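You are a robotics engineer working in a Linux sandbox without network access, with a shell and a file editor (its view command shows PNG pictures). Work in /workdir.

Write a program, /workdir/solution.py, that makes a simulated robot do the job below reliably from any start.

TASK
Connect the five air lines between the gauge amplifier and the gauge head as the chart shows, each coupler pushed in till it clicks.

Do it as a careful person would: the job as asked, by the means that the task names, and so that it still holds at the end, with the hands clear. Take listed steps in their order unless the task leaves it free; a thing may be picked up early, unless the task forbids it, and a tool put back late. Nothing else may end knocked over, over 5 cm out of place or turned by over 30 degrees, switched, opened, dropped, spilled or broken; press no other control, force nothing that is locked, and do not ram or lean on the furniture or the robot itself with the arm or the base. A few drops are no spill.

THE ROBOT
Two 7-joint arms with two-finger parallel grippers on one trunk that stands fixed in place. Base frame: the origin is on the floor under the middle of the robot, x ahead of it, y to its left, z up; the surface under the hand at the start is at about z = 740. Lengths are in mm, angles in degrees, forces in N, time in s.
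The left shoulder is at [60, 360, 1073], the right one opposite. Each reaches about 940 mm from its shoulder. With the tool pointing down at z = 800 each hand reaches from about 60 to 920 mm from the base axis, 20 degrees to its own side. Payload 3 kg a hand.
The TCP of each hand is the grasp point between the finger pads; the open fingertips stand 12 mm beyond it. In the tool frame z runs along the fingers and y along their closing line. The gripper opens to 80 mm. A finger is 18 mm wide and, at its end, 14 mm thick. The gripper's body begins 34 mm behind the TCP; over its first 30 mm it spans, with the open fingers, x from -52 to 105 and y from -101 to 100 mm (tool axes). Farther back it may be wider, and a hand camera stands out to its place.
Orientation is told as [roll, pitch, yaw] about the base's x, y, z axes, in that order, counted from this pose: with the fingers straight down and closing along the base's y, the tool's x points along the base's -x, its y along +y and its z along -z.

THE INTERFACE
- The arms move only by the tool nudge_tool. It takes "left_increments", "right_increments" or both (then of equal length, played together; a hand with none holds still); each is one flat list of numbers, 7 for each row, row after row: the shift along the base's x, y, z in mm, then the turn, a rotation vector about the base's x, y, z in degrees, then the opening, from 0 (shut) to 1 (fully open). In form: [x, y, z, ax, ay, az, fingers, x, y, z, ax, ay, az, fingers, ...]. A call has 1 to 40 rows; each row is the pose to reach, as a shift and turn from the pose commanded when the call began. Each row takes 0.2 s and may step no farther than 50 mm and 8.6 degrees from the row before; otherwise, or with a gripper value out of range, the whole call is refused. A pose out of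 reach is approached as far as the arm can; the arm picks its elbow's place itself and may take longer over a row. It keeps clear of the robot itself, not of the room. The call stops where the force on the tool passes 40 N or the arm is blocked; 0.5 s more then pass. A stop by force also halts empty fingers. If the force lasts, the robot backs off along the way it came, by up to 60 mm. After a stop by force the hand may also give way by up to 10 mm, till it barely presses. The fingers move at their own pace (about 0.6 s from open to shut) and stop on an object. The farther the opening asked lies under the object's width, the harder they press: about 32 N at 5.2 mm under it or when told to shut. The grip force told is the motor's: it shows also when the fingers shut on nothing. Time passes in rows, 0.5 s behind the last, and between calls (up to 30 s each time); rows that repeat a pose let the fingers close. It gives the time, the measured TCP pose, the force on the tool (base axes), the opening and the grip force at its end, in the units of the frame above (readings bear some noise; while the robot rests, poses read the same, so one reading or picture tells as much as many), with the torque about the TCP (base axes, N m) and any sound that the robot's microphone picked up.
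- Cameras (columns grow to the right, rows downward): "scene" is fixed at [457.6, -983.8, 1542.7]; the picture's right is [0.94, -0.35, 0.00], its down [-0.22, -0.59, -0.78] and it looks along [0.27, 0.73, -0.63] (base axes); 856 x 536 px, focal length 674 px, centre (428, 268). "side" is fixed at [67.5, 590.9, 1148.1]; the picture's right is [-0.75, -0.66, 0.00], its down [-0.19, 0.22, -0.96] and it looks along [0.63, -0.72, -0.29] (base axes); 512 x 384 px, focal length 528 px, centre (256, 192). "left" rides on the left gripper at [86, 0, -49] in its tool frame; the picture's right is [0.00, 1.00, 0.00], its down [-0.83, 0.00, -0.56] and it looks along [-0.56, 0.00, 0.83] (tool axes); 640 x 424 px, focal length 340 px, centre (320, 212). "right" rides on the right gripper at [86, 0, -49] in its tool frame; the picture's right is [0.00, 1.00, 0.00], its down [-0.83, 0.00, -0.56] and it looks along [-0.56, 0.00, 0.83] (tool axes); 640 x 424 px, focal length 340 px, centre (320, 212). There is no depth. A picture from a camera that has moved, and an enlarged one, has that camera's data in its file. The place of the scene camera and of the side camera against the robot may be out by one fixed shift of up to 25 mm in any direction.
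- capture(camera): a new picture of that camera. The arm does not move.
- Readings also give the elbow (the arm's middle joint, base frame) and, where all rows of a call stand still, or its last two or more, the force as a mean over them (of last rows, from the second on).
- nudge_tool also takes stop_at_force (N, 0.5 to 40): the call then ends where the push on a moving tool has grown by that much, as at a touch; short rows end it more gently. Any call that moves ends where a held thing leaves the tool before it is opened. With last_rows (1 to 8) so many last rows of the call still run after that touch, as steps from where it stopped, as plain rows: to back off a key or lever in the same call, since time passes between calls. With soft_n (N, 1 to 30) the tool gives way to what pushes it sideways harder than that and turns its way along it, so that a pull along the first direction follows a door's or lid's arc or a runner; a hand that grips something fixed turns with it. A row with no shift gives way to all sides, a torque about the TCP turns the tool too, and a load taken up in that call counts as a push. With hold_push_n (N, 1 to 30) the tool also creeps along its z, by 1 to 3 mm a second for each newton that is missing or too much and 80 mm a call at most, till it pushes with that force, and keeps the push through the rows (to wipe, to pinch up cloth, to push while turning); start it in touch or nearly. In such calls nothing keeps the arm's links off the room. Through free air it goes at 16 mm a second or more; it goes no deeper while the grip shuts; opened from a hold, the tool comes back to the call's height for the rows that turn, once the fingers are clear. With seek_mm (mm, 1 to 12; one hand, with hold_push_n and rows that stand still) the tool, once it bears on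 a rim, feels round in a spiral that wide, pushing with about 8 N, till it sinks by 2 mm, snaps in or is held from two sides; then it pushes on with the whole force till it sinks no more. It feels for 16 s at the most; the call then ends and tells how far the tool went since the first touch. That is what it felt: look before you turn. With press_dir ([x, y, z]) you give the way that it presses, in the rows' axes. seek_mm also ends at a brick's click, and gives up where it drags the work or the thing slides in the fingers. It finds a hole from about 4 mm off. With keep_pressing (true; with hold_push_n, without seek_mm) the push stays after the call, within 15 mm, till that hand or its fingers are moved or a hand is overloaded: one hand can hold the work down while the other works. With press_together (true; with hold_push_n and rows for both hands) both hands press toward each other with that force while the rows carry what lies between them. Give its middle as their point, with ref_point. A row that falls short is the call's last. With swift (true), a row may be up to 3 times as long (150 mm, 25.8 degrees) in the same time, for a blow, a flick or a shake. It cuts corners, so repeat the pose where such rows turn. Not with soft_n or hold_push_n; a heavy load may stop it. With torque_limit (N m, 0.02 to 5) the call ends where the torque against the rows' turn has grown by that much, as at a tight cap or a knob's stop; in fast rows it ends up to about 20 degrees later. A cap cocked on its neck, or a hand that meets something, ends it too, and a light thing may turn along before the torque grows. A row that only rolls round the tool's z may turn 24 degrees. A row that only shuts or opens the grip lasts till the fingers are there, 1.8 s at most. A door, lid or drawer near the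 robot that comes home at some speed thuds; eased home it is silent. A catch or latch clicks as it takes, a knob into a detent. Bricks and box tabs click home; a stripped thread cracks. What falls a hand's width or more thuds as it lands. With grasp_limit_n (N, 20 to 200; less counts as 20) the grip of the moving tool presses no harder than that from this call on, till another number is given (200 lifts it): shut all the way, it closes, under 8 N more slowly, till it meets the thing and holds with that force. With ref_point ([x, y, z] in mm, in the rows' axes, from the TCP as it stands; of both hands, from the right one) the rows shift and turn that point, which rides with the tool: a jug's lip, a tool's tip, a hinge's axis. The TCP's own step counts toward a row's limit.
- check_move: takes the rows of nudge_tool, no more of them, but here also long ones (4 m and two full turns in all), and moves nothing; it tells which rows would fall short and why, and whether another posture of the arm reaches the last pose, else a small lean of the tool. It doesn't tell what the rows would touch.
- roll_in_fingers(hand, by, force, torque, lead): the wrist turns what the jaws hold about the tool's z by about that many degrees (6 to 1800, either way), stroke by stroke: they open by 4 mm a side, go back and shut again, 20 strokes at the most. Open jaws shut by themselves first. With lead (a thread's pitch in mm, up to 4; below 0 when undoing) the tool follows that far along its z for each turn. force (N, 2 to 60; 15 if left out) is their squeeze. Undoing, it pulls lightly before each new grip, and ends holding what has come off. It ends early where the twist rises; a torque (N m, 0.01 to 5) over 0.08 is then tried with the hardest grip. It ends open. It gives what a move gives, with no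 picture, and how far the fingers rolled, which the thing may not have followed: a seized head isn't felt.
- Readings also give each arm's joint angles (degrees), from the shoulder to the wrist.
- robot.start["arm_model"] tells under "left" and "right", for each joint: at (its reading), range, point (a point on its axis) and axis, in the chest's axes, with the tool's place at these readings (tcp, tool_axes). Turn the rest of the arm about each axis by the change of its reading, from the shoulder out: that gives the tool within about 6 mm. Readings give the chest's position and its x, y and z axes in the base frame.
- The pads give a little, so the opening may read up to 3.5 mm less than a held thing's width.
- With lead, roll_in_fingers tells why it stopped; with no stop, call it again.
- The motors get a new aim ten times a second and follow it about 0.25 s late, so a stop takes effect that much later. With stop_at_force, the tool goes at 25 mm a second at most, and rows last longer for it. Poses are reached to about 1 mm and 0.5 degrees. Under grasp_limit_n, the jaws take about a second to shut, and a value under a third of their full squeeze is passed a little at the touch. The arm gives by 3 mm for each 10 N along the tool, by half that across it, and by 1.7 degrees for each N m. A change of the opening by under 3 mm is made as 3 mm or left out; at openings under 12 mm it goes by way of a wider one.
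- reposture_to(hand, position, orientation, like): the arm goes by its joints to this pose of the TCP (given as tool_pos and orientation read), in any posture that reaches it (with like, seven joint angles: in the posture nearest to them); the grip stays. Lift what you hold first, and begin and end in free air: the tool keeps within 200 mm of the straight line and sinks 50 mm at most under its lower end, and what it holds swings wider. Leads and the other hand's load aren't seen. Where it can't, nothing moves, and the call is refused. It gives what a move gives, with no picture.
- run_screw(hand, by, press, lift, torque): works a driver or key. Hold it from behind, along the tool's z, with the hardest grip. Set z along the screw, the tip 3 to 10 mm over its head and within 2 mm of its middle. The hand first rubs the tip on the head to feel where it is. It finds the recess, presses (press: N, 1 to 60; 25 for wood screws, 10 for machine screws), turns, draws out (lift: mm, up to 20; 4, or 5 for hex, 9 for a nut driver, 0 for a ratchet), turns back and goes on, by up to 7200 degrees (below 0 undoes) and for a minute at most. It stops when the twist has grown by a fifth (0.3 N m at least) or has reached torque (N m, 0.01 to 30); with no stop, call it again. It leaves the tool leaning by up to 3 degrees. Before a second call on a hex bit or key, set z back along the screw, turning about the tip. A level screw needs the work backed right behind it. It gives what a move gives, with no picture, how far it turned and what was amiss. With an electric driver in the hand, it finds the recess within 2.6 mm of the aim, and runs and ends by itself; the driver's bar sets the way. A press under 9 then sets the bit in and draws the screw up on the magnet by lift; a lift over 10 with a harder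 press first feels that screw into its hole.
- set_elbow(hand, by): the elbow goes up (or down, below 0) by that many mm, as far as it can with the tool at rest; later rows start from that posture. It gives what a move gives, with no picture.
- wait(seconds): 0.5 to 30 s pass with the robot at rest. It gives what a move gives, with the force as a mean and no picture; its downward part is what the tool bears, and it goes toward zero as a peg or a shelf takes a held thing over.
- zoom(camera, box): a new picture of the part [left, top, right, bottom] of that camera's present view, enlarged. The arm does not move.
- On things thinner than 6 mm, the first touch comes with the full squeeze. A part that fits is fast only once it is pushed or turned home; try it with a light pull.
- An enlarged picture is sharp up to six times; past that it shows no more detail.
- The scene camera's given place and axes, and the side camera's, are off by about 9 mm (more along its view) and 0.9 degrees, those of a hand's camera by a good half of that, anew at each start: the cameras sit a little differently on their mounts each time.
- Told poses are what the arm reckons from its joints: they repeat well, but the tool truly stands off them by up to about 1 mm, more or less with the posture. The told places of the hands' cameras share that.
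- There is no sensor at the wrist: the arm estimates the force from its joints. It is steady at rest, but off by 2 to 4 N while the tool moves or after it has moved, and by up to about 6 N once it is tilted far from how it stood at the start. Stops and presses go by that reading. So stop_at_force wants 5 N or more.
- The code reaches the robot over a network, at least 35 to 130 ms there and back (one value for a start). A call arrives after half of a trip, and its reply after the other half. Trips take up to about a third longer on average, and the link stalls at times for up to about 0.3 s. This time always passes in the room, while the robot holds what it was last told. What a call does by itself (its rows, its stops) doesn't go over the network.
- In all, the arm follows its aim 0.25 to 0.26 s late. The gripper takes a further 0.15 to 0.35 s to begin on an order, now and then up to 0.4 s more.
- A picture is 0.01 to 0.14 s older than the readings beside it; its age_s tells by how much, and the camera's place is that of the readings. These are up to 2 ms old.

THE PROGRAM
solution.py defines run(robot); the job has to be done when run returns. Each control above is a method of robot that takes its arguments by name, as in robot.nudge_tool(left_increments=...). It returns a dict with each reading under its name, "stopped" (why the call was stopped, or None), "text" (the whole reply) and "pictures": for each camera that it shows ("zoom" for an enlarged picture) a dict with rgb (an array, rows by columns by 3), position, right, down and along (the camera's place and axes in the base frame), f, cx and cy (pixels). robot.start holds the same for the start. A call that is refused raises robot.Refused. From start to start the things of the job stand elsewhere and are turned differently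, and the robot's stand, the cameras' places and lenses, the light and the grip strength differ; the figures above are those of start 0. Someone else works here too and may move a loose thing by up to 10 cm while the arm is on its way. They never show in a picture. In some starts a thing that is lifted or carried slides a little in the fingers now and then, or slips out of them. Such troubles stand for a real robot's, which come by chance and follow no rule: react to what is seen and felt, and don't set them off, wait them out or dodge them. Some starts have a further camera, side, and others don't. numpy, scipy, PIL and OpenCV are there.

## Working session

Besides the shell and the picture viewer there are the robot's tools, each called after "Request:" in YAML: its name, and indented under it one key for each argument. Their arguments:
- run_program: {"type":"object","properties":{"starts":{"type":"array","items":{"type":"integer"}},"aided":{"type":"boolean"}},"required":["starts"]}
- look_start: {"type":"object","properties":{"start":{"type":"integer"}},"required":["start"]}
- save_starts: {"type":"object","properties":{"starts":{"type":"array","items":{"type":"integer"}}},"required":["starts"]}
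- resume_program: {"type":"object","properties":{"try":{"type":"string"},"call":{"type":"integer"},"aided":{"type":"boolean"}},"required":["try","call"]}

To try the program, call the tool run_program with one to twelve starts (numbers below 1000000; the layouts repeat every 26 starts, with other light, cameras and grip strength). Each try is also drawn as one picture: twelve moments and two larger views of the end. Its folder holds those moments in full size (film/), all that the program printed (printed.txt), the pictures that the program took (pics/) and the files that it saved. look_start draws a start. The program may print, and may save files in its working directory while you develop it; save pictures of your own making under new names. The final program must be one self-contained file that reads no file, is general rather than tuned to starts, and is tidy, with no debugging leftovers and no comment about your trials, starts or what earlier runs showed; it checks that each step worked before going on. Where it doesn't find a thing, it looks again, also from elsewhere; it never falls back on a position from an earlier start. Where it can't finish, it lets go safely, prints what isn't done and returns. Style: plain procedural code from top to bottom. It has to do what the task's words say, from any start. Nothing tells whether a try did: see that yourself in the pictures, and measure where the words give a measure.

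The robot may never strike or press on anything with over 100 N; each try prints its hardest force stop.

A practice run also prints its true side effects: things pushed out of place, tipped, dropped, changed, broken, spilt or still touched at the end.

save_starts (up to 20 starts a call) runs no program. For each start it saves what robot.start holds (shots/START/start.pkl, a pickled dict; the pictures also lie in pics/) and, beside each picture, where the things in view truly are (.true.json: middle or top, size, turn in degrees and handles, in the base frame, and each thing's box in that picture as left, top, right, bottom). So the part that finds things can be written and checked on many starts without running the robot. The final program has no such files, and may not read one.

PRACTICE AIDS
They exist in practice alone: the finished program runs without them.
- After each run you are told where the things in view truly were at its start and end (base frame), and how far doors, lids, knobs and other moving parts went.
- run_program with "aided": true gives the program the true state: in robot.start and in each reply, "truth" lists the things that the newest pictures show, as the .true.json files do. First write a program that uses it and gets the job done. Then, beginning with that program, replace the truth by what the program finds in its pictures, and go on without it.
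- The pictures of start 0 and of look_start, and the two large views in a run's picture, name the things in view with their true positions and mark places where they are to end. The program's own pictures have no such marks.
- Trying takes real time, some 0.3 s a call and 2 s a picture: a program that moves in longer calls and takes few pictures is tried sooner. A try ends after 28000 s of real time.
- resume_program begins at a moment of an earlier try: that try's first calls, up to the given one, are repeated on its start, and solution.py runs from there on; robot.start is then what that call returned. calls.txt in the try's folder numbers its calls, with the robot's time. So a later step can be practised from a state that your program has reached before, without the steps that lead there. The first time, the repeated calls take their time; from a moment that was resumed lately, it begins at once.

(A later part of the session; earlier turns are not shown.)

```bash
cd /workdir && ls && wc -l src/* && cat mk.sh && cat src/p1_core*
```

```text
__pycache__
dev
mk.sh
pics
runs
shots
solution.py
src
start0
  289 src/p1_core.py
   74 src/p2_chart.py
  151 src/p3_coupler.py
  113 src/p4_motion.py
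  122 src/p5_survey.py
  215 src/p6_grasp.py
  127 src/p7_plug.py
  152 src/p8_main.py
 1243 total
#!/bin/sh
cd /workdir; cat src/p*.py "$@" > solution.py; python3 -m py_compile solution.py
"""Connects five air lines between a gauge amplifier and a gauge head as a chart shows.

Lengths are in mm, angles in degrees and forces in N; places are in the base frame.
"""
from collections import Counter
from contextlib import suppress
from functools import lru_cache
from itertools import product
from types import SimpleNamespace as Record

import cv2
import numpy as np
from scipy.optimize import least_squares, linear_sum_assignment
from scipy.spatial import cKDTree
from scipy.spatial.transform import Rotation

HANDS = ("left", "right")
SIDE = {"left": 1, "right": -1}
UP = np.array([0.0, 0.0, 1.0])
TABLE = 740.0
CAMERA_PLACE = np.array([86.0, 0.0, -49.0])
CAMERA_SIGHT = np.array([-0.562, 0.0, 0.827])
EASY_POSTURE = [6, -6, 4, 111, 2, 83, 9]
FINGERTIPS = np.array([[6.1, -39.9, 12.0], [6.1, 39.9, 12.0]])

PORT_PITCH = 44.0
PORT_HEIGHT = 28.0
BOX_WIDTH = 230.0
BOX_HEIGHT = 60.0
# Each box's blocks: from and to how far behind its face, half their width, their height.
BOX_BLOCKS = {"amplifier": [(0, 150, 115, 60), (105, 150, 115, 160)],
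              "gauge head": [(0, 170, 115, 60), (110, 162, 26, 112)]}
RING_OUTER, RING_INNER = 10.2, 4.35

CHART_ROW = 43.6
CORNERS = np.array([[-1, -1], [1, -1], [1, 1], [-1, 1]])

# The sleeves' colours as log_colours gives them, less the table's.
COLOURS = {"blue": (-0.58, 0.67, 0.03), "red": (0.77, 0.11, -0.19), "yellow": (-0.05, -0.7, 0.22),
           "green": (-0.87, -0.28, -0.2), "white": (-0.18, 0.17, 0.62)}
LYING_HEIGHT = TABLE + 7.5
LINE_SPAN = 555.0
SEATED = 12.0
SLEEVE_GRIP = -11.5
# The grips on a coupler: the part, how far from the middle and how much askew, the openings, the drawback.
COUPLER_HANDLES = [("sleeve", SLEEVE_GRIP, 0, (26, 21), 0), ("hex", 0, 0, (26, 21), 20), ("boot", -18, 0, (26, 21), 22),
                   ("hex", 10, 0, (26, 21), 25), ("body", -8, 25, (31,), 35), ("body", -8, -25, (31,), 35),
                   ("body", -8, 45, (42,), 48), ("body", -8, -45, (42,), 48)]
# A pull on a hose that neither shifts a box nor draws a coupler out of its port.
GENTLE = 13.0


# ---------------------------------------------------------------- geometry

def changed(record, **fields):
    return Record(**{**vars(record), **fields})


def heading(yaw):
    return np.array([np.cos(np.radians(yaw)), np.sin(np.radians(yaw)), 0.0])


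def bearing(vector):
    return np.degrees(np.arctan2(vector[1], vector[0]))


def wrap(angle):
    return (angle + 180) % 360 - 180


def unit(vector):
    return vector / np.linalg.norm(vector)


def turn(vector):
    return Rotation.from_rotvec(vector, degrees=True).as_matrix()


def tool_axes(roll=0.0, pitch=0.0, yaw=0.0):
    """The tool's axes, as columns, for an orientation as the robot tells it."""
    return Rotation.from_euler("xyz", [roll, pitch, yaw], degrees=True).as_matrix() @ np.diag([-1.0, 1.0, -1.0])


def circle(count):
    angles = np.linspace(0, 2 * np.pi, count, endpoint=False)
    return np.stack([np.cos(angles), np.sin(angles)], 1)


def port_place(box, index):
    """The mouth of a port; they are counted from 0 at the left."""
    return box.face + (2 - index) * PORT_PITCH * (heading(box.yaw + 90) + box.slope * UP)


def frame(yaw):
    """Level axes, as columns: along a heading, to its left and up."""
    return turn(yaw * UP)


def blocks_of(box):
    """Solid blocks (origin, axes, lowest corner, highest corner) that make up a box."""
    foot = box.face - PORT_HEIGHT * UP
    return [(foot, frame(box.yaw), [near, -half, 0], [far, half, height])
            for near, far, half, height in BOX_BLOCKS[box.name]]


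def clearance(points, blocks):
    """How near each set of points comes to the blocks; below zero if it reaches into one."""
    nearest = np.full(points.shape[:-2], np.inf)
    for origin, axes, low, high in blocks:
        local = (points - origin) @ axes
        nearest = np.minimum(nearest, np.maximum(low - local, local - high).max(-1).min(-1))
    return nearest


# ---------------------------------------------------------------- pictures

def make_view(picture, mount):
    """A picture with its camera's pose, corrected by the mount's shift and turn."""
    told = np.array([picture["right"], picture["down"], picture["along"]], float)
    return Record(picture=picture, rgb=picture["rgb"], focal=picture["f"],
                  middle=np.array([picture["cx"], picture["cy"]]) - 0.5,
                  eye=np.array(picture["position"], float) + mount[:3] @ told, axes=turn(-mount[3:]) @ told)


def project(view, points):
    local = (points - view.eye) @ view.axes.T
    return view.middle + view.focal * local[..., :2] / np.maximum(local[..., 2:], 1.0)


def sample(view, image, points, border=cv2.BORDER_CONSTANT):
    """The image's values where the points appear; unless told otherwise, zero outside the picture."""
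    pixels = project(view, points).astype(np.float32)
    rows = pixels.reshape(-1, pixels.shape[-2], 2)
    return cv2.remap(image, rows, None, cv2.INTER_LINEAR, None, border).reshape(pixels.shape[:-1] + image.shape[2:])


def grid(origin, down, right, downs, rights):
    """Points of a plane, laid out like the pixels of an image."""
    return origin + np.asarray(downs)[:, None, None] * down + np.asarray(rights)[None, :, None] * right


def log_colours(rgb):
    """Red and blue against green, and the brightness, all as logarithms."""
    red, green, blue = np.moveaxis(np.log(rgb.astype(np.float32) + 8), -1, 0)
    return np.stack([red - green, blue - green, (red + green + blue) / 3], -1)


def grey(view):
    return cv2.GaussianBlur(view.rgb.astype(np.float32).mean(2), (0, 0), 0.6)


def peak(image):
    """The row and column of an image's highest point, finer than a pixel."""
    row, column = np.unravel_index(np.argmax(image), image.shape)
    place = []
    for line, at in ((image[:, column], row), (image[row], column)):
        before, top, after = np.pad(line, 1, "reflect")[at:at + 3]
        place.append(at + 0.5 * (after - before) / max(2 * top - before - after, 1e-9))
    return np.array(place)


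# ---------------------------------------------------------------- the two boxes

def brassiness(rgb):
    smooth = cv2.GaussianBlur(rgb.astype(np.float32), (0, 0), 0.7)
    return (smooth[..., 0] + smooth[..., 1] - 2 * smooth[..., 2]) / (smooth.sum(2) + 90)


def find_port_rows(view):
    """Rough poses of the boxes whose five brass rings show in a picture, the clearest first."""
    brass = brassiness(view.rgb)
    brightness = view.rgb.astype(np.float32).sum(2)
    step = 2.0
    places = grid(np.array([0, 0, TABLE + PORT_HEIGHT]), heading(0), heading(90),
                  np.arange(560, 960, step), np.arange(-560, 560, step))
    spokes = circle(12) @ np.array([heading(90), UP])
    on = np.array([sample(view, brass, places + 7.3 * spoke) for spoke in spokes])
    off = np.array([sample(view, brass, places + 13.5 * spoke) for spoke in spokes])
    around = np.mean([sample(view, brightness, places + 7.3 * spoke) for spoke in spokes], 0)
    holed = sample(view, brightness, places) < 0.9 * around
    rings = np.clip(np.sort(on - off, 0)[4], 0, 0.12) * holed
    rings = cv2.GaussianBlur(cv2.dilate(rings, np.ones((3, 3))), (0, 0), 1.0)
    rows = [(yaw, pitch) for yaw in np.arange(-45, 46, 1.5) for pitch in PORT_PITCH + np.arange(-3, 4, 1.5)]
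    best, which = np.zeros_like(rings), np.zeros(rings.shape, int)
    for number, (yaw, pitch) in enumerate(rows):
        shifts = np.outer(np.arange(-2, 3), pitch / step * heading(yaw + 90)[:2])
        five = np.array([cv2.warpAffine(rings, np.array([[1, 0, y], [0, 1, x]]), rings.shape[::-1]) for x, y in shifts])
        vote = (five.mean(0) + five.min(0)) / 2
        which[vote > best] = number
        best = np.maximum(best, vote)
    found = []
    while best.max() > 0.085 and len(found) < 2:
        at = np.unravel_index(np.argmax(best), best.shape)
        box = Record(face=places[at], yaw=rows[which[at]][0], slope=0.0, score=best[at])
        between = np.array([port_place(box, index + 0.5) for index in range(4)])
        dark = np.median(sample(view, brightness, between)) < 0.75 * around[at]
        box.name = "gauge head" if dark else "amplifier"
        found.append(box)
        best[np.linalg.norm(places - box.face, axis=2) < 200] = 0
    return found


def measure_ring(view, brass, place, yaw, reach):
    """Where the ring expected within reach of a place shows in the picture, or None."""
    step = 0.4
    across = heading(yaw + 90)
    half = np.arange(-32, 33) * step
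    radius = np.hypot(*np.meshgrid(half, half))
    pattern = sum(sign * (radius - edge) * np.exp(-0.5 * ((radius - edge) / 0.8) ** 2) / radius.clip(1)
                  for sign, edge in ((-1.0, RING_OUTER), (0.6, RING_INNER)))
    spare = int(reach / step)
    span = np.arange(-32 - spare, 33 + spare) * step
    patch = sample(view, brass, grid(place, UP, across, span, span))
    match = cv2.matchTemplate(patch, (pattern - pattern.mean()).astype(np.float32), cv2.TM_CCORR)
    up, left = (peak(match) - spare) * step
    centre = place + up * UP + left * across
    spokes = circle(24) @ np.array([across, UP])
    hole, inner, rim, outside = sample(view, brass, centre + np.array([2.0, 6.0, 8.8, 11.6])[:, None, None] * spokes)
    whole = np.mean((rim - outside > 0.04) & (inner - hole > 0.025))
    pixel = project(view, centre)
    inside = np.all(pixel > 12) and np.all(pixel < np.array(view.rgb.shape[1::-1]) - 12)
    return pixel if whole > 0.6 and inside and max(abs(up), abs(left)) < reach - step else None


def measure_rings(view, box, reach, indices=range(5)):
    """Sightings (picture, port, pixel) of a box's open ports."""
    glossy = box.name == "gauge head"
    brass = view.rgb[..., :2].astype(np.float32).sum(2) / 500 if glossy else brassiness(view.rgb)
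    pixels = [(index, measure_ring(view, brass, port_place(box, index), box.yaw, reach)) for index in indices]
    return [(view.picture, index, pixel) for index, pixel in pixels if pixel is not None]


def tool_view(picture, mount):
    """A hand camera's picture with the camera's pose in the tool's axes."""
    right = np.array([0.0, 1.0, 0.0])
    return make_view({**picture, "position": CAMERA_PLACE, "right": right, "down": np.cross(CAMERA_SIGHT, right),
                      "along": CAMERA_SIGHT}, mount)


def find_fingertips(picture):
    """The pixels of the fully open fingers' inner corners, in a picture with the table behind them."""
    view = tool_view(picture, np.zeros(6))
    step, spare, pixels = 0.2, 70, []
    span = np.arange(-spare, spare + 60) * step
    for corner in FINGERTIPS:
        ways = np.array([[-1.0, 0, 0], [0, np.sign(corner[1]), 0]])
        darker_ahead, darker_outward = np.gradient(-sample(view, np.sqrt(grey(view)), grid(corner, *ways, span, span)))
        end = cv2.blur(darker_ahead, (35, 1), anchor=(0, 0))[:2 * spare, 5:2 * spare + 5]
        pad = cv2.blur(darker_outward, (1, 45), anchor=(0, 0))[5:2 * spare + 5, :2 * spare]
        pixels.append(project(view, corner + (peak(end.clip(0) * pad.clip(0)) - spare) * step @ ways))
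    return np.array(pixels)


def fit_box(box, sightings, mount, fingertips):
    """The box's pose and the camera's mount that explain the fingertips and rings seen from several sides."""
    def pose(x):
        return changed(box, face=x[:3], yaw=x[3], slope=x[4])

    def misses(x):
        out = [[(x[2] - TABLE - PORT_HEIGHT) / 6, (x[3] - box.yaw) / 6, x[4] / 0.03], x[5:] / [4, 4, 8, 0.6, 0.6, 0.6],
               (project(tool_view(sightings[0][0], x[5:]), FINGERTIPS) - fingertips).ravel() / 0.4]
        for picture, index, pixel in sightings:
            view, place = make_view(picture, x[5:]), port_place(pose(x), index)
            out.append((project(view, place) - pixel) * np.linalg.norm(place - view.eye) / view.focal / 0.3)
        return np.concatenate(out)

    fit = least_squares(misses, np.r_[box.face, box.yaw, box.slope, mount], loss="soft_l1", x_scale="jac")
    return pose(fit.x), fit.x[5:], 0.3 * np.sqrt(np.mean(np.square(fit.fun[9:])))


def top_strip(view, box, first, last, spare, step):
    """The box's top, from the label of one port to that of another, with a spare border around it."""
    left, right = (first - 2.45) * PORT_PITCH - spare, (last - 1.55) * PORT_PITCH + spare
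    places = grid(box.face + (BOX_HEIGHT - PORT_HEIGHT) * UP, heading(box.yaw), heading(box.yaw - 90),
                  np.arange(2 - spare, 35 + spare, step), np.arange(left, right, step))
    return sample(view, grey(view), places)


def follow_box(view, box, first=0, last=4):
    """Where a box stands now, told by the labels on its top; None if they don't show."""
    for spare, step, turns in ((140, 2.0, np.arange(-30, 31, 3)), (8, 1.0, np.arange(-3, 3.1, 0.5))):
        known = top_strip(box.portrait, box.portrait.box, first, last, 0, step)
        matches = [cv2.matchTemplate(top_strip(view, changed(box, yaw=box.yaw + by), first, last, spare, step),
                                     known, cv2.TM_CCOEFF_NORMED) for by in turns]
        best = np.argmax([match.max() for match in matches])
        back, right = peak(matches[best]) * step - spare
        yaw = box.yaw + turns[best]
        box = changed(box, yaw=yaw, face=box.face + back * heading(yaw) + right * heading(yaw - 90))
    return box if matches[best].max() > 0.7 else None
```

View /workdir/dev/v/c1.png

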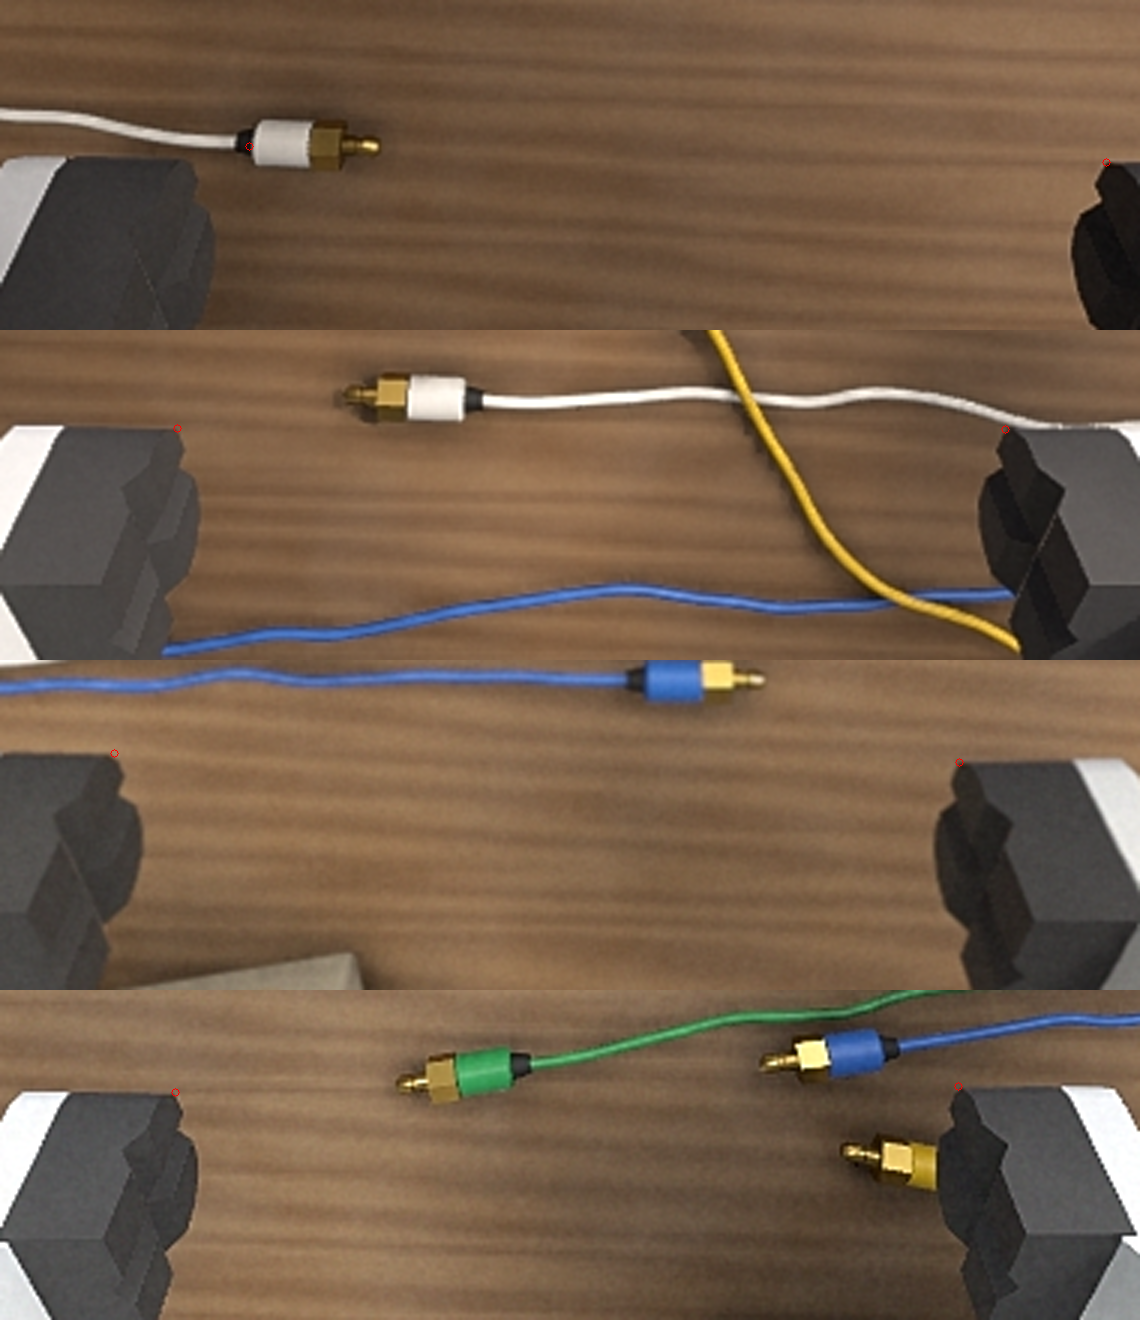

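```bash
cd /workdir && cat src/p2* src/p3* src/p4*
```

```text
# ---------------------------------------------------------------- the chart

def read_labels(box):
    """Small pictures, dark on light, of the labels over a box's five ports."""
    view, box = box.portrait, box.portrait.box
    back, right = heading(box.yaw), heading(box.yaw - 90)
    ink = grey(view) * (-1 if box.name == "gauge head" else 1)
    return [sample(view, ink, grid(port_place(box, index) + 18.5 * back + (BOX_HEIGHT - PORT_HEIGHT) * UP,
                                   -back, right, np.arange(-14, 14.1, 0.5), np.arange(-9, 9.1, 0.5)))
            for index in range(5)]


def find_bars(view):
    """The corners of the coloured bars on a sheet of paper, from the top bar down."""
    rgb = cv2.GaussianBlur(view.rgb.astype(np.float32), (0, 0), 0.7)
    palest = rgb.min(2)
    paper = (palest > 0.72 * np.percentile(palest, 96)) & (palest > 0.7 * rgb.max(2))
    count, patches, stats, _ = cv2.connectedComponentsWithStats((~paper).astype(np.uint8), connectivity=4)
    level = view.axes[:2] @ np.cross(view.axes[2], UP)
    bars = []
    for number in range(1, count):
        area = stats[number, cv2.CC_STAT_AREA]
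        if not 400 < area < 15000:
            continue
        pixels = np.argwhere(patches == number)[:, ::-1].astype(np.float32)
        _, sides, angle = cv2.minAreaRect(pixels)
        if area > 0.6 * sides[0] * sides[1] and 5 * min(sides) < max(sides) < 16 * min(sides):
            right = heading(angle if sides[0] > sides[1] else angle + 90)[:2]
            right *= np.sign(right @ level)
            outward = CORNERS @ np.array([right, [-right[1], right[0]]])
            bars.append(pixels[np.argmax(pixels @ outward.T, 0)] + outward / 2)
    return sorted(bars, key=lambda corners: corners.mean(0) @ [-level[1], level[0]])


def match_glyphs(view, centres, down, right, labels):
    """For each glyph on the chart the port that bears it, and how well they match, the worst first."""
    scale, image = 35 / 24, grey(view)
    glyphs = [sample(view, image, grid(centre, down, right, scale * np.arange(-17, 17.1, 0.5),
                                       scale * np.arange(-12, 12.1, 0.5))) for centre in centres]
    alike = np.array([[cv2.matchTemplate(glyph, label, cv2.TM_CCOEFF_NORMED).max() for label in labels]
                      for glyph in glyphs])
    rows, ports = linear_sum_assignment(-alike)
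    return ports, np.sort(alike[rows, ports] * (alike.argmax(1) == ports))


def read_chart(view, boxes):
    """The chart's place and, for each colour, its port on either box; None if it can't be read."""
    bars = find_bars(view)
    if len(bars) != 4:
        return None
    lens = np.array([[view.focal, 0, view.middle[0]], [0, view.focal, view.middle[1]], [0, 0, 1]])
    labels = {name: read_labels(box) for name, box in boxes.items()}
    readings = []
    for white_row in range(5):
        model = np.array([[118 * x, 12.8 * y + CHART_ROW * row, 0] for row in range(5) if row != white_row
                          for x, y in CORNERS])
        _, spin, shift = cv2.solvePnP(model, np.concatenate(bars), lens, None, flags=cv2.SOLVEPNP_SQPNP)
        right, down, _ = cv2.Rodrigues(spin)[0].T @ view.axes
        rows = view.eye + shift.ravel() @ view.axes + np.outer(np.arange(5), CHART_ROW * down)
        numbers, number_matches = match_glyphs(view, rows - 147 * right, down, right, labels["amplifier"])
        letters, letter_matches = match_glyphs(view, rows + 147 * right, down, right, labels["gauge head"])
        if min(number_matches[1], letter_matches[1]) < 0.8:
            continue
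        ends = rows[:, None] + np.r_[-108:-70:4, 72:110:4][:, None] * right
        tints = np.median(sample(view, log_colours(view.rgb), ends), 1)
        tints += COLOURS["white"] - tints[white_row]
        colours = linear_sum_assignment(np.linalg.norm((tints[:, None] - list(COLOURS.values()))[..., :2], axis=2))[1]
        ports = {list(COLOURS)[colour]: {"amplifier": int(number), "gauge head": int(letter)}
                 for colour, number, letter in zip(colours, numbers, letters)}
        block = rows[0], np.stack([right, down, np.cross(right, down)], 1), [-212, -100, -3], [212, 210, 60]
        readings.append(Record(ports=ports, block=block, score=number_matches.sum() + letter_matches.sum()))
    return max(readings, key=lambda reading: reading.score, default=None)


# ---------------------------------------------------------------- couplers and hoses
# A coupler's own axes are: toward its tip, to its left, up. From its middle, the nipple
# reaches from 12 to 25, the hex from 2 to 12, the sleeve from -18 to 2, the boot from -25 to -18.

def open_table(view, blocks):
    """The pixels in which neither a block nor the hand's own fingers hide the table."""
    visible = np.ones(view.rgb.shape[:2], np.uint8)
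    visible[int(view.middle[1] + 0.29 * view.focal):] = 0
    for origin, axes, low, high in blocks:
        corners = origin + np.array(list(product(*zip(low, high)))) @ axes.T
        cv2.fillConvexPoly(visible, cv2.convexHull(project(view, corners).clip(-9999, 9999).astype(np.int32)), 0)
    return visible


def find_colours(view, blocks):
    """Adds to a view its colours against the table's, and each line colour's share in each pixel."""
    colours = log_colours(cv2.GaussianBlur(view.rgb, (0, 0), 0.7))
    view.open = open_table(view, blocks)
    places = grid(TABLE * UP, heading(0), heading(90), np.arange(440, 800, 6), view.eye[1] + np.arange(-220, 220, 6))
    seen = sample(view, view.open, places) > 0
    view.colours = colours - np.median(sample(view, colours, places)[seen] if seen.any() else colours[0], 0)
    view.shares = {}
    for name, colour in COLOURS.items():
        weights = np.float32([1, 1, 1 if name == "white" else 0.4])
        wanted, shown = np.float32(colour) * weights, view.colours * weights
        along = shown @ wanted / (wanted @ wanted)
        aside = np.linalg.norm(shown - along[..., None] * wanted, axis=2) / np.linalg.norm(wanted)
        view.shares[name] = np.clip(along - aside, 0, 1)
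    return view


def coupler_likeness(view, colour, centres, axes):
    """How much the picture looks like a coupler of a colour at each pose, up to about 1."""
    def part(image, alongs, sides, height):
        own = np.array([[along, side, height] for along in alongs for side in sides])
        return sample(view, image, centres[:, None] + own @ axes.transpose(0, 2, 1))

    share = view.shares[colour]
    sleeve = part(share, (-15, -10, -5, -1), (-4.5, 0, 4.5), 4).mean(1)
    flanks = part(share, (-21, -14, -8, -2), (-12, 12), 0).mean(1)
    boot = part(view.colours, (-23, -21), (-1.5, 1.5), 2).mean(1)
    brass = part(view.colours, (5, 9), (-4, 0, 4), 4).mean(1) + part(view.colours, (15, 19, 23), (0,), 1).mean(1)
    dark = np.clip(-boot[:, 2] / 0.7 + np.minimum(boot[:, 1], 0), 0, 1.2)
    golden = np.clip((-brass[:, 1] - abs(brass[:, 0])) / 0.5, 0, 1.2)
    hose = part(share, (-29, -33), (0,), 0).mean(1)
    return (sleeve - 0.6 * flanks) * (0.5 * dark + 0.3 * golden + 0.2 * hose)


def find_couplers(view, colour):
    """The couplers of a colour that lie on the table in a picture."""
    step = 2.0
    places = grid(LYING_HEIGHT * UP, heading(0), heading(90), np.arange(380, 960, step), np.arange(-760, 760, step))
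    share = sample(view, view.shares[colour] * view.open, places)
    blobs = cv2.GaussianBlur(share, (0, 0), 4.5 / step) - cv2.GaussianBlur(share, (0, 0), 15 / step)
    tops = np.argwhere((blobs == cv2.dilate(blobs, np.ones((9, 9)))) & (blobs > 0.24))
    trials = np.array(list(product(np.arange(0, 360, 7.5), np.arange(2, 13, 1.5), np.arange(-4.5, 5, 1.5))))
    axes = frame(trials[:, :1])
    shifts = axes[:, :, 0] * trials[:, 1:2] + axes[:, :, 1] * trials[:, 2:]
    found = []
    for row, column in sorted(tops, key=lambda at: -blobs[tuple(at)])[:25]:
        likeness = coupler_likeness(view, colour, places[row, column] + shifts, axes)
        best = likeness.argmax()
        found.append(Record(colour=colour, centre=places[row, column] + shifts[best], axes=axes[best],
                            likeness=likeness[best]))
    return [one for one in found if one.likeness > 0.42]


def distinct(couplers, counts):
    """The clearest of the sightings that lie at one place, and of those no more than each colour's count."""
    kept = []
    for one in sorted(couplers, key=lambda one: -one.likeness):
        apart = all(np.linalg.norm(one.centre - other.centre) > (14, 30)[other.colour == one.colour] for other in kept)
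        if apart and sum(other.colour == one.colour for other in kept) < counts[one.colour]:
            kept.append(one)
    return kept


def outline(coupler, eye, in_hand):
    """The coupler's edges that show from an eye: points in its own axes, with a way across each edge."""
    sight = unit(eye - coupler.centre) @ coupler.axes
    tipward = np.array([1.0, 0.0, 0.0])
    side = unit(np.cross(tipward, sight))
    top = np.cross(side, tipward)

    def flank(first, last, sign):
        along, radius = np.linspace(first, last, 6).T
        return np.outer(along, tipward) + sign * np.outer(radius, side), np.tile(side, (6, 1))

    def arc(along, radius, first, last):
        angles = np.radians(np.linspace(first, last, 6))[:, None]
        spokes = np.cos(angles) * top + np.sin(angles) * side
        across = np.cross(np.cross(spokes, tipward), sight)
        return along * tipward + radius * spokes, across / np.linalg.norm(across, axis=1, keepdims=True)

    edges = []
    for sign in (-1, 1):
        edges += [arc(2, 7.5, 5 * sign, 45 * sign), flank((-24, 3.45), (-20, 4.45), sign),
                  arc(-18, 4.9 if sight[0] < 0.1 else 7.0, 5 * sign, 40 * sign)]
        if in_hand:
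            edges += [arc(-18, 4.9, 45 * sign, 70 * sign), arc(-18, 4.9, 75 * sign, 100 * sign),
                      arc(-25, 1.95, 5 * sign, 55 * sign), arc(-18, 6.5, 10 * sign, 90 * sign)]
        else:
            edges += [flank((-16, 7.5), (-9, 7.5), sign), flank((-7, 7.5), (1, 7.5), sign),
                      flank((3, 7.7), (11, 7.7), sign), flank((14, 3.0), (23, 3.0), sign)]
    return np.array(edges).transpose(1, 0, 2, 3)


def fit_coupler(coupler, views, spread, in_hand=False):
    """The pose near a guess whose outline best meets the pictures' edges.

    The spread tells how far the guess may be out: along its three axes, in tilt and in yaw.
    """
    def poses(trials):
        turns = turn(np.insert(trials[:, 3:], 0, 0, axis=1))
        return coupler.centre + trials[:, :3] @ coupler.axes.T, coupler.axes @ turns

    random = np.random.default_rng(0)
    mean, scatter = np.zeros(5), np.diag(np.square(spread))
    for width in (0.8, 0.4, 0.2) if in_hand else (1.4, 0.6):
        images = [cv2.GaussianBlur(log_colours(view.rgb), (0, 0),
                                   0.7 * width * view.focal / np.linalg.norm(coupler.centre - view.eye))
                  for view in views]
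        for _ in range(8):
            trials = random.multivariate_normal(mean, scatter, 300)
            centres, axes = poses(trials)
            contrast = 0
            for view, image in zip(views, images):
                points, across = outline(coupler, view.eye, in_hand)
                one, other = (sample(view, image, centres[:, None] + own.reshape(-1, 3) @ axes.transpose(0, 2, 1),
                                     cv2.BORDER_REPLICATE)
                              for own in (points + width * across, points - width * across))
                steps = (one - other).reshape(len(trials), *points.shape).mean(2)
                contrast += np.sqrt(np.linalg.norm(steps, axis=2) + 0.05).mean(1) / len(views)
            elite = trials[np.argsort(0.003 * np.square(trials / spread).sum(1) - contrast)[:30]]
            mean, scatter = elite.mean(0), np.cov(elite.T) + 0.3 * scatter
    centres, axes = poses(mean[None])
    return changed(coupler, centre=centres[0], axes=axes[0], contrast=contrast.max())


def find_hoses(view):
    """For each colour, the places on the table where a hose or a sleeve shows."""
    step = 1.5
    places = grid((TABLE + 3) * UP, heading(0), heading(90), np.arange(420, 900, step), np.arange(-660, 660, step))
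    seen = sample(view, cv2.erode(view.open, np.ones((5, 5))), places) > 0
    hoses = {}
    for colour, share in view.shares.items():
        ridges = cv2.morphologyEx(sample(view, share, places), cv2.MORPH_TOPHAT, np.ones((13, 13)))
        hoses[colour] = places[seen & (ridges > 0.3)]
    return hoses


# ---------------------------------------------------------------- moving and looking

def hand_pose(job, hand):
    return np.array(job.reading[hand + "_tool_pos"], float), tool_axes(*job.reading[hand + "_orientation"])


def hand_force(job, hand):
    return np.array(job.reading[hand + "_contact_force"], float)


def rotation_between(start, end):
    return Rotation.from_matrix(end @ start.T).as_rotvec(degrees=True)


def rows_through(start, poses, step):
    """Shifts and turns, counted from the start pose, that lead through the poses."""
    rows, (place, axes) = [], start
    for next_place, next_axes in poses:
        swing = rotation_between(axes, next_axes)
        count = int(np.ceil(max(np.linalg.norm(next_place - place) / step, np.linalg.norm(swing) / min(8, step), 0.1)))
        for part in np.arange(1, count + 1) / count:
            rows.append(np.r_[place + part * (next_place - place) - start[0],
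                              rotation_between(start[1], turn(part * swing) @ axes)])
        place, axes = next_place, next_axes
    return rows


def play(job, rows, **options):
    """Plays rows of shift and turn for one or both hands. False if the robot stopped them."""
    count = max(map(len, rows.values()))
    increments = {}
    for hand, own in rows.items():
        padded = list(own) + [own[-1]] * (count - len(own))
        increments[hand + "_increments"] = [float(x) for row in padded for x in (*row, job.opening[hand] / 80)]
    job.reading = job.robot.nudge_tool(**increments, **options)
    job.snaps += "snap" in job.reading["text"]
    return not job.reading["stopped"]


def move_hands(job, paths, step=45.0, rest=1, **options):
    """Moves each hand through its poses. False if the robot stopped on the way."""
    rows = {hand: rows_through(hand_pose(job, hand), poses, step) for hand, poses in paths.items()}
    count = max(map(len, rows.values())) + rest
    rows = {hand: own + [own[-1]] * (count - len(own)) for hand, own in rows.items()}
    for first in range(0, count, 40):
        part = {}
        for hand, own in rows.items():
            base = own[first - 1] if first else np.zeros(6)
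            part[hand] = [np.r_[row[:3] - base[:3], rotation_between(turn(base[3:]), turn(row[3:]))]
                          for row in own[first:first + 40]]
        if not play(job, part, **options):
            return False
    return True


def move(job, hand, *poses, **options):
    return move_hands(job, {hand: poses}, **options)


def set_opening(job, hand, opening):
    job.opening[hand] = opening
    play(job, {hand: [np.zeros(6)] * 4})
    return job.reading[hand + "_width"]


def look(job, hand):
    return make_view(job.robot.capture(camera=hand)["pictures"][hand], job.mount[hand])


def look_closer(job, hand, view, place, size):
    """An enlarged picture of what lies within a size of a place that the view shows."""
    height, width = view.rgb.shape[:2]
    half = np.clip(view.focal * size / np.linalg.norm(place - view.eye), 40, height / 2) * np.array([1.5, 1.0])
    middle = np.clip(project(view, place), half, np.array([width, height]) - half)
    box = [int(round(x)) for x in (*(middle - half), *(middle + half))]
    return make_view(job.robot.zoom(camera=hand, box=box)["pictures"]["zoom"], job.mount[hand])


def viewpoint(target, axes, distance):
    """The hand's pose from which its camera looks at a target."""
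    return target - axes @ (CAMERA_PLACE + distance * CAMERA_SIGHT), axes


def lookout(hand, ahead=0, outward=0):
    return np.array([550.0 + ahead, (270.0 + outward) * SIDE[hand], 1160.0]), tool_axes(pitch=8)


def parking(hand):
    return np.array([500.0, 450.0 * SIDE[hand], 1120.0]), tool_axes(pitch=8)


def rise(job, hand, height):
    """The pose straight above the hand's, at least at a height."""
    place, axes = hand_pose(job, hand)
    return place + max(height - place[2], 0) * UP, axes


def unwind(job, hand):
    """Brings an arm whose shoulder has wound itself up back to an easy posture."""
    if abs(job.reading[hand + "_joint angles"][0]) > 35:
        with suppress(job.robot.Refused):
            job.reading = job.robot.reposture_to(hand=hand, position=job.reading[hand + "_tool_pos"],
                                                 orientation=job.reading[hand + "_orientation"], like=EASY_POSTURE)


def in_reach(hand, place, axes):
    """Whether the arm is long enough for a pose, and its wrist turns far enough."""
    flange = place - 200 * axes[:, 2] - [60, 360 * SIDE[hand], 1073]
    wrist = flange - 88 * unit(flange - (flange @ axes[:, 2]) * axes[:, 2])
    yaw = wrap(bearing(axes[:, 1]) - 90) * SIDE[hand]
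    return np.linalg.norm(wrist) < 707 and -150 < yaw < 128 + bearing(flange) * SIDE[hand]
```

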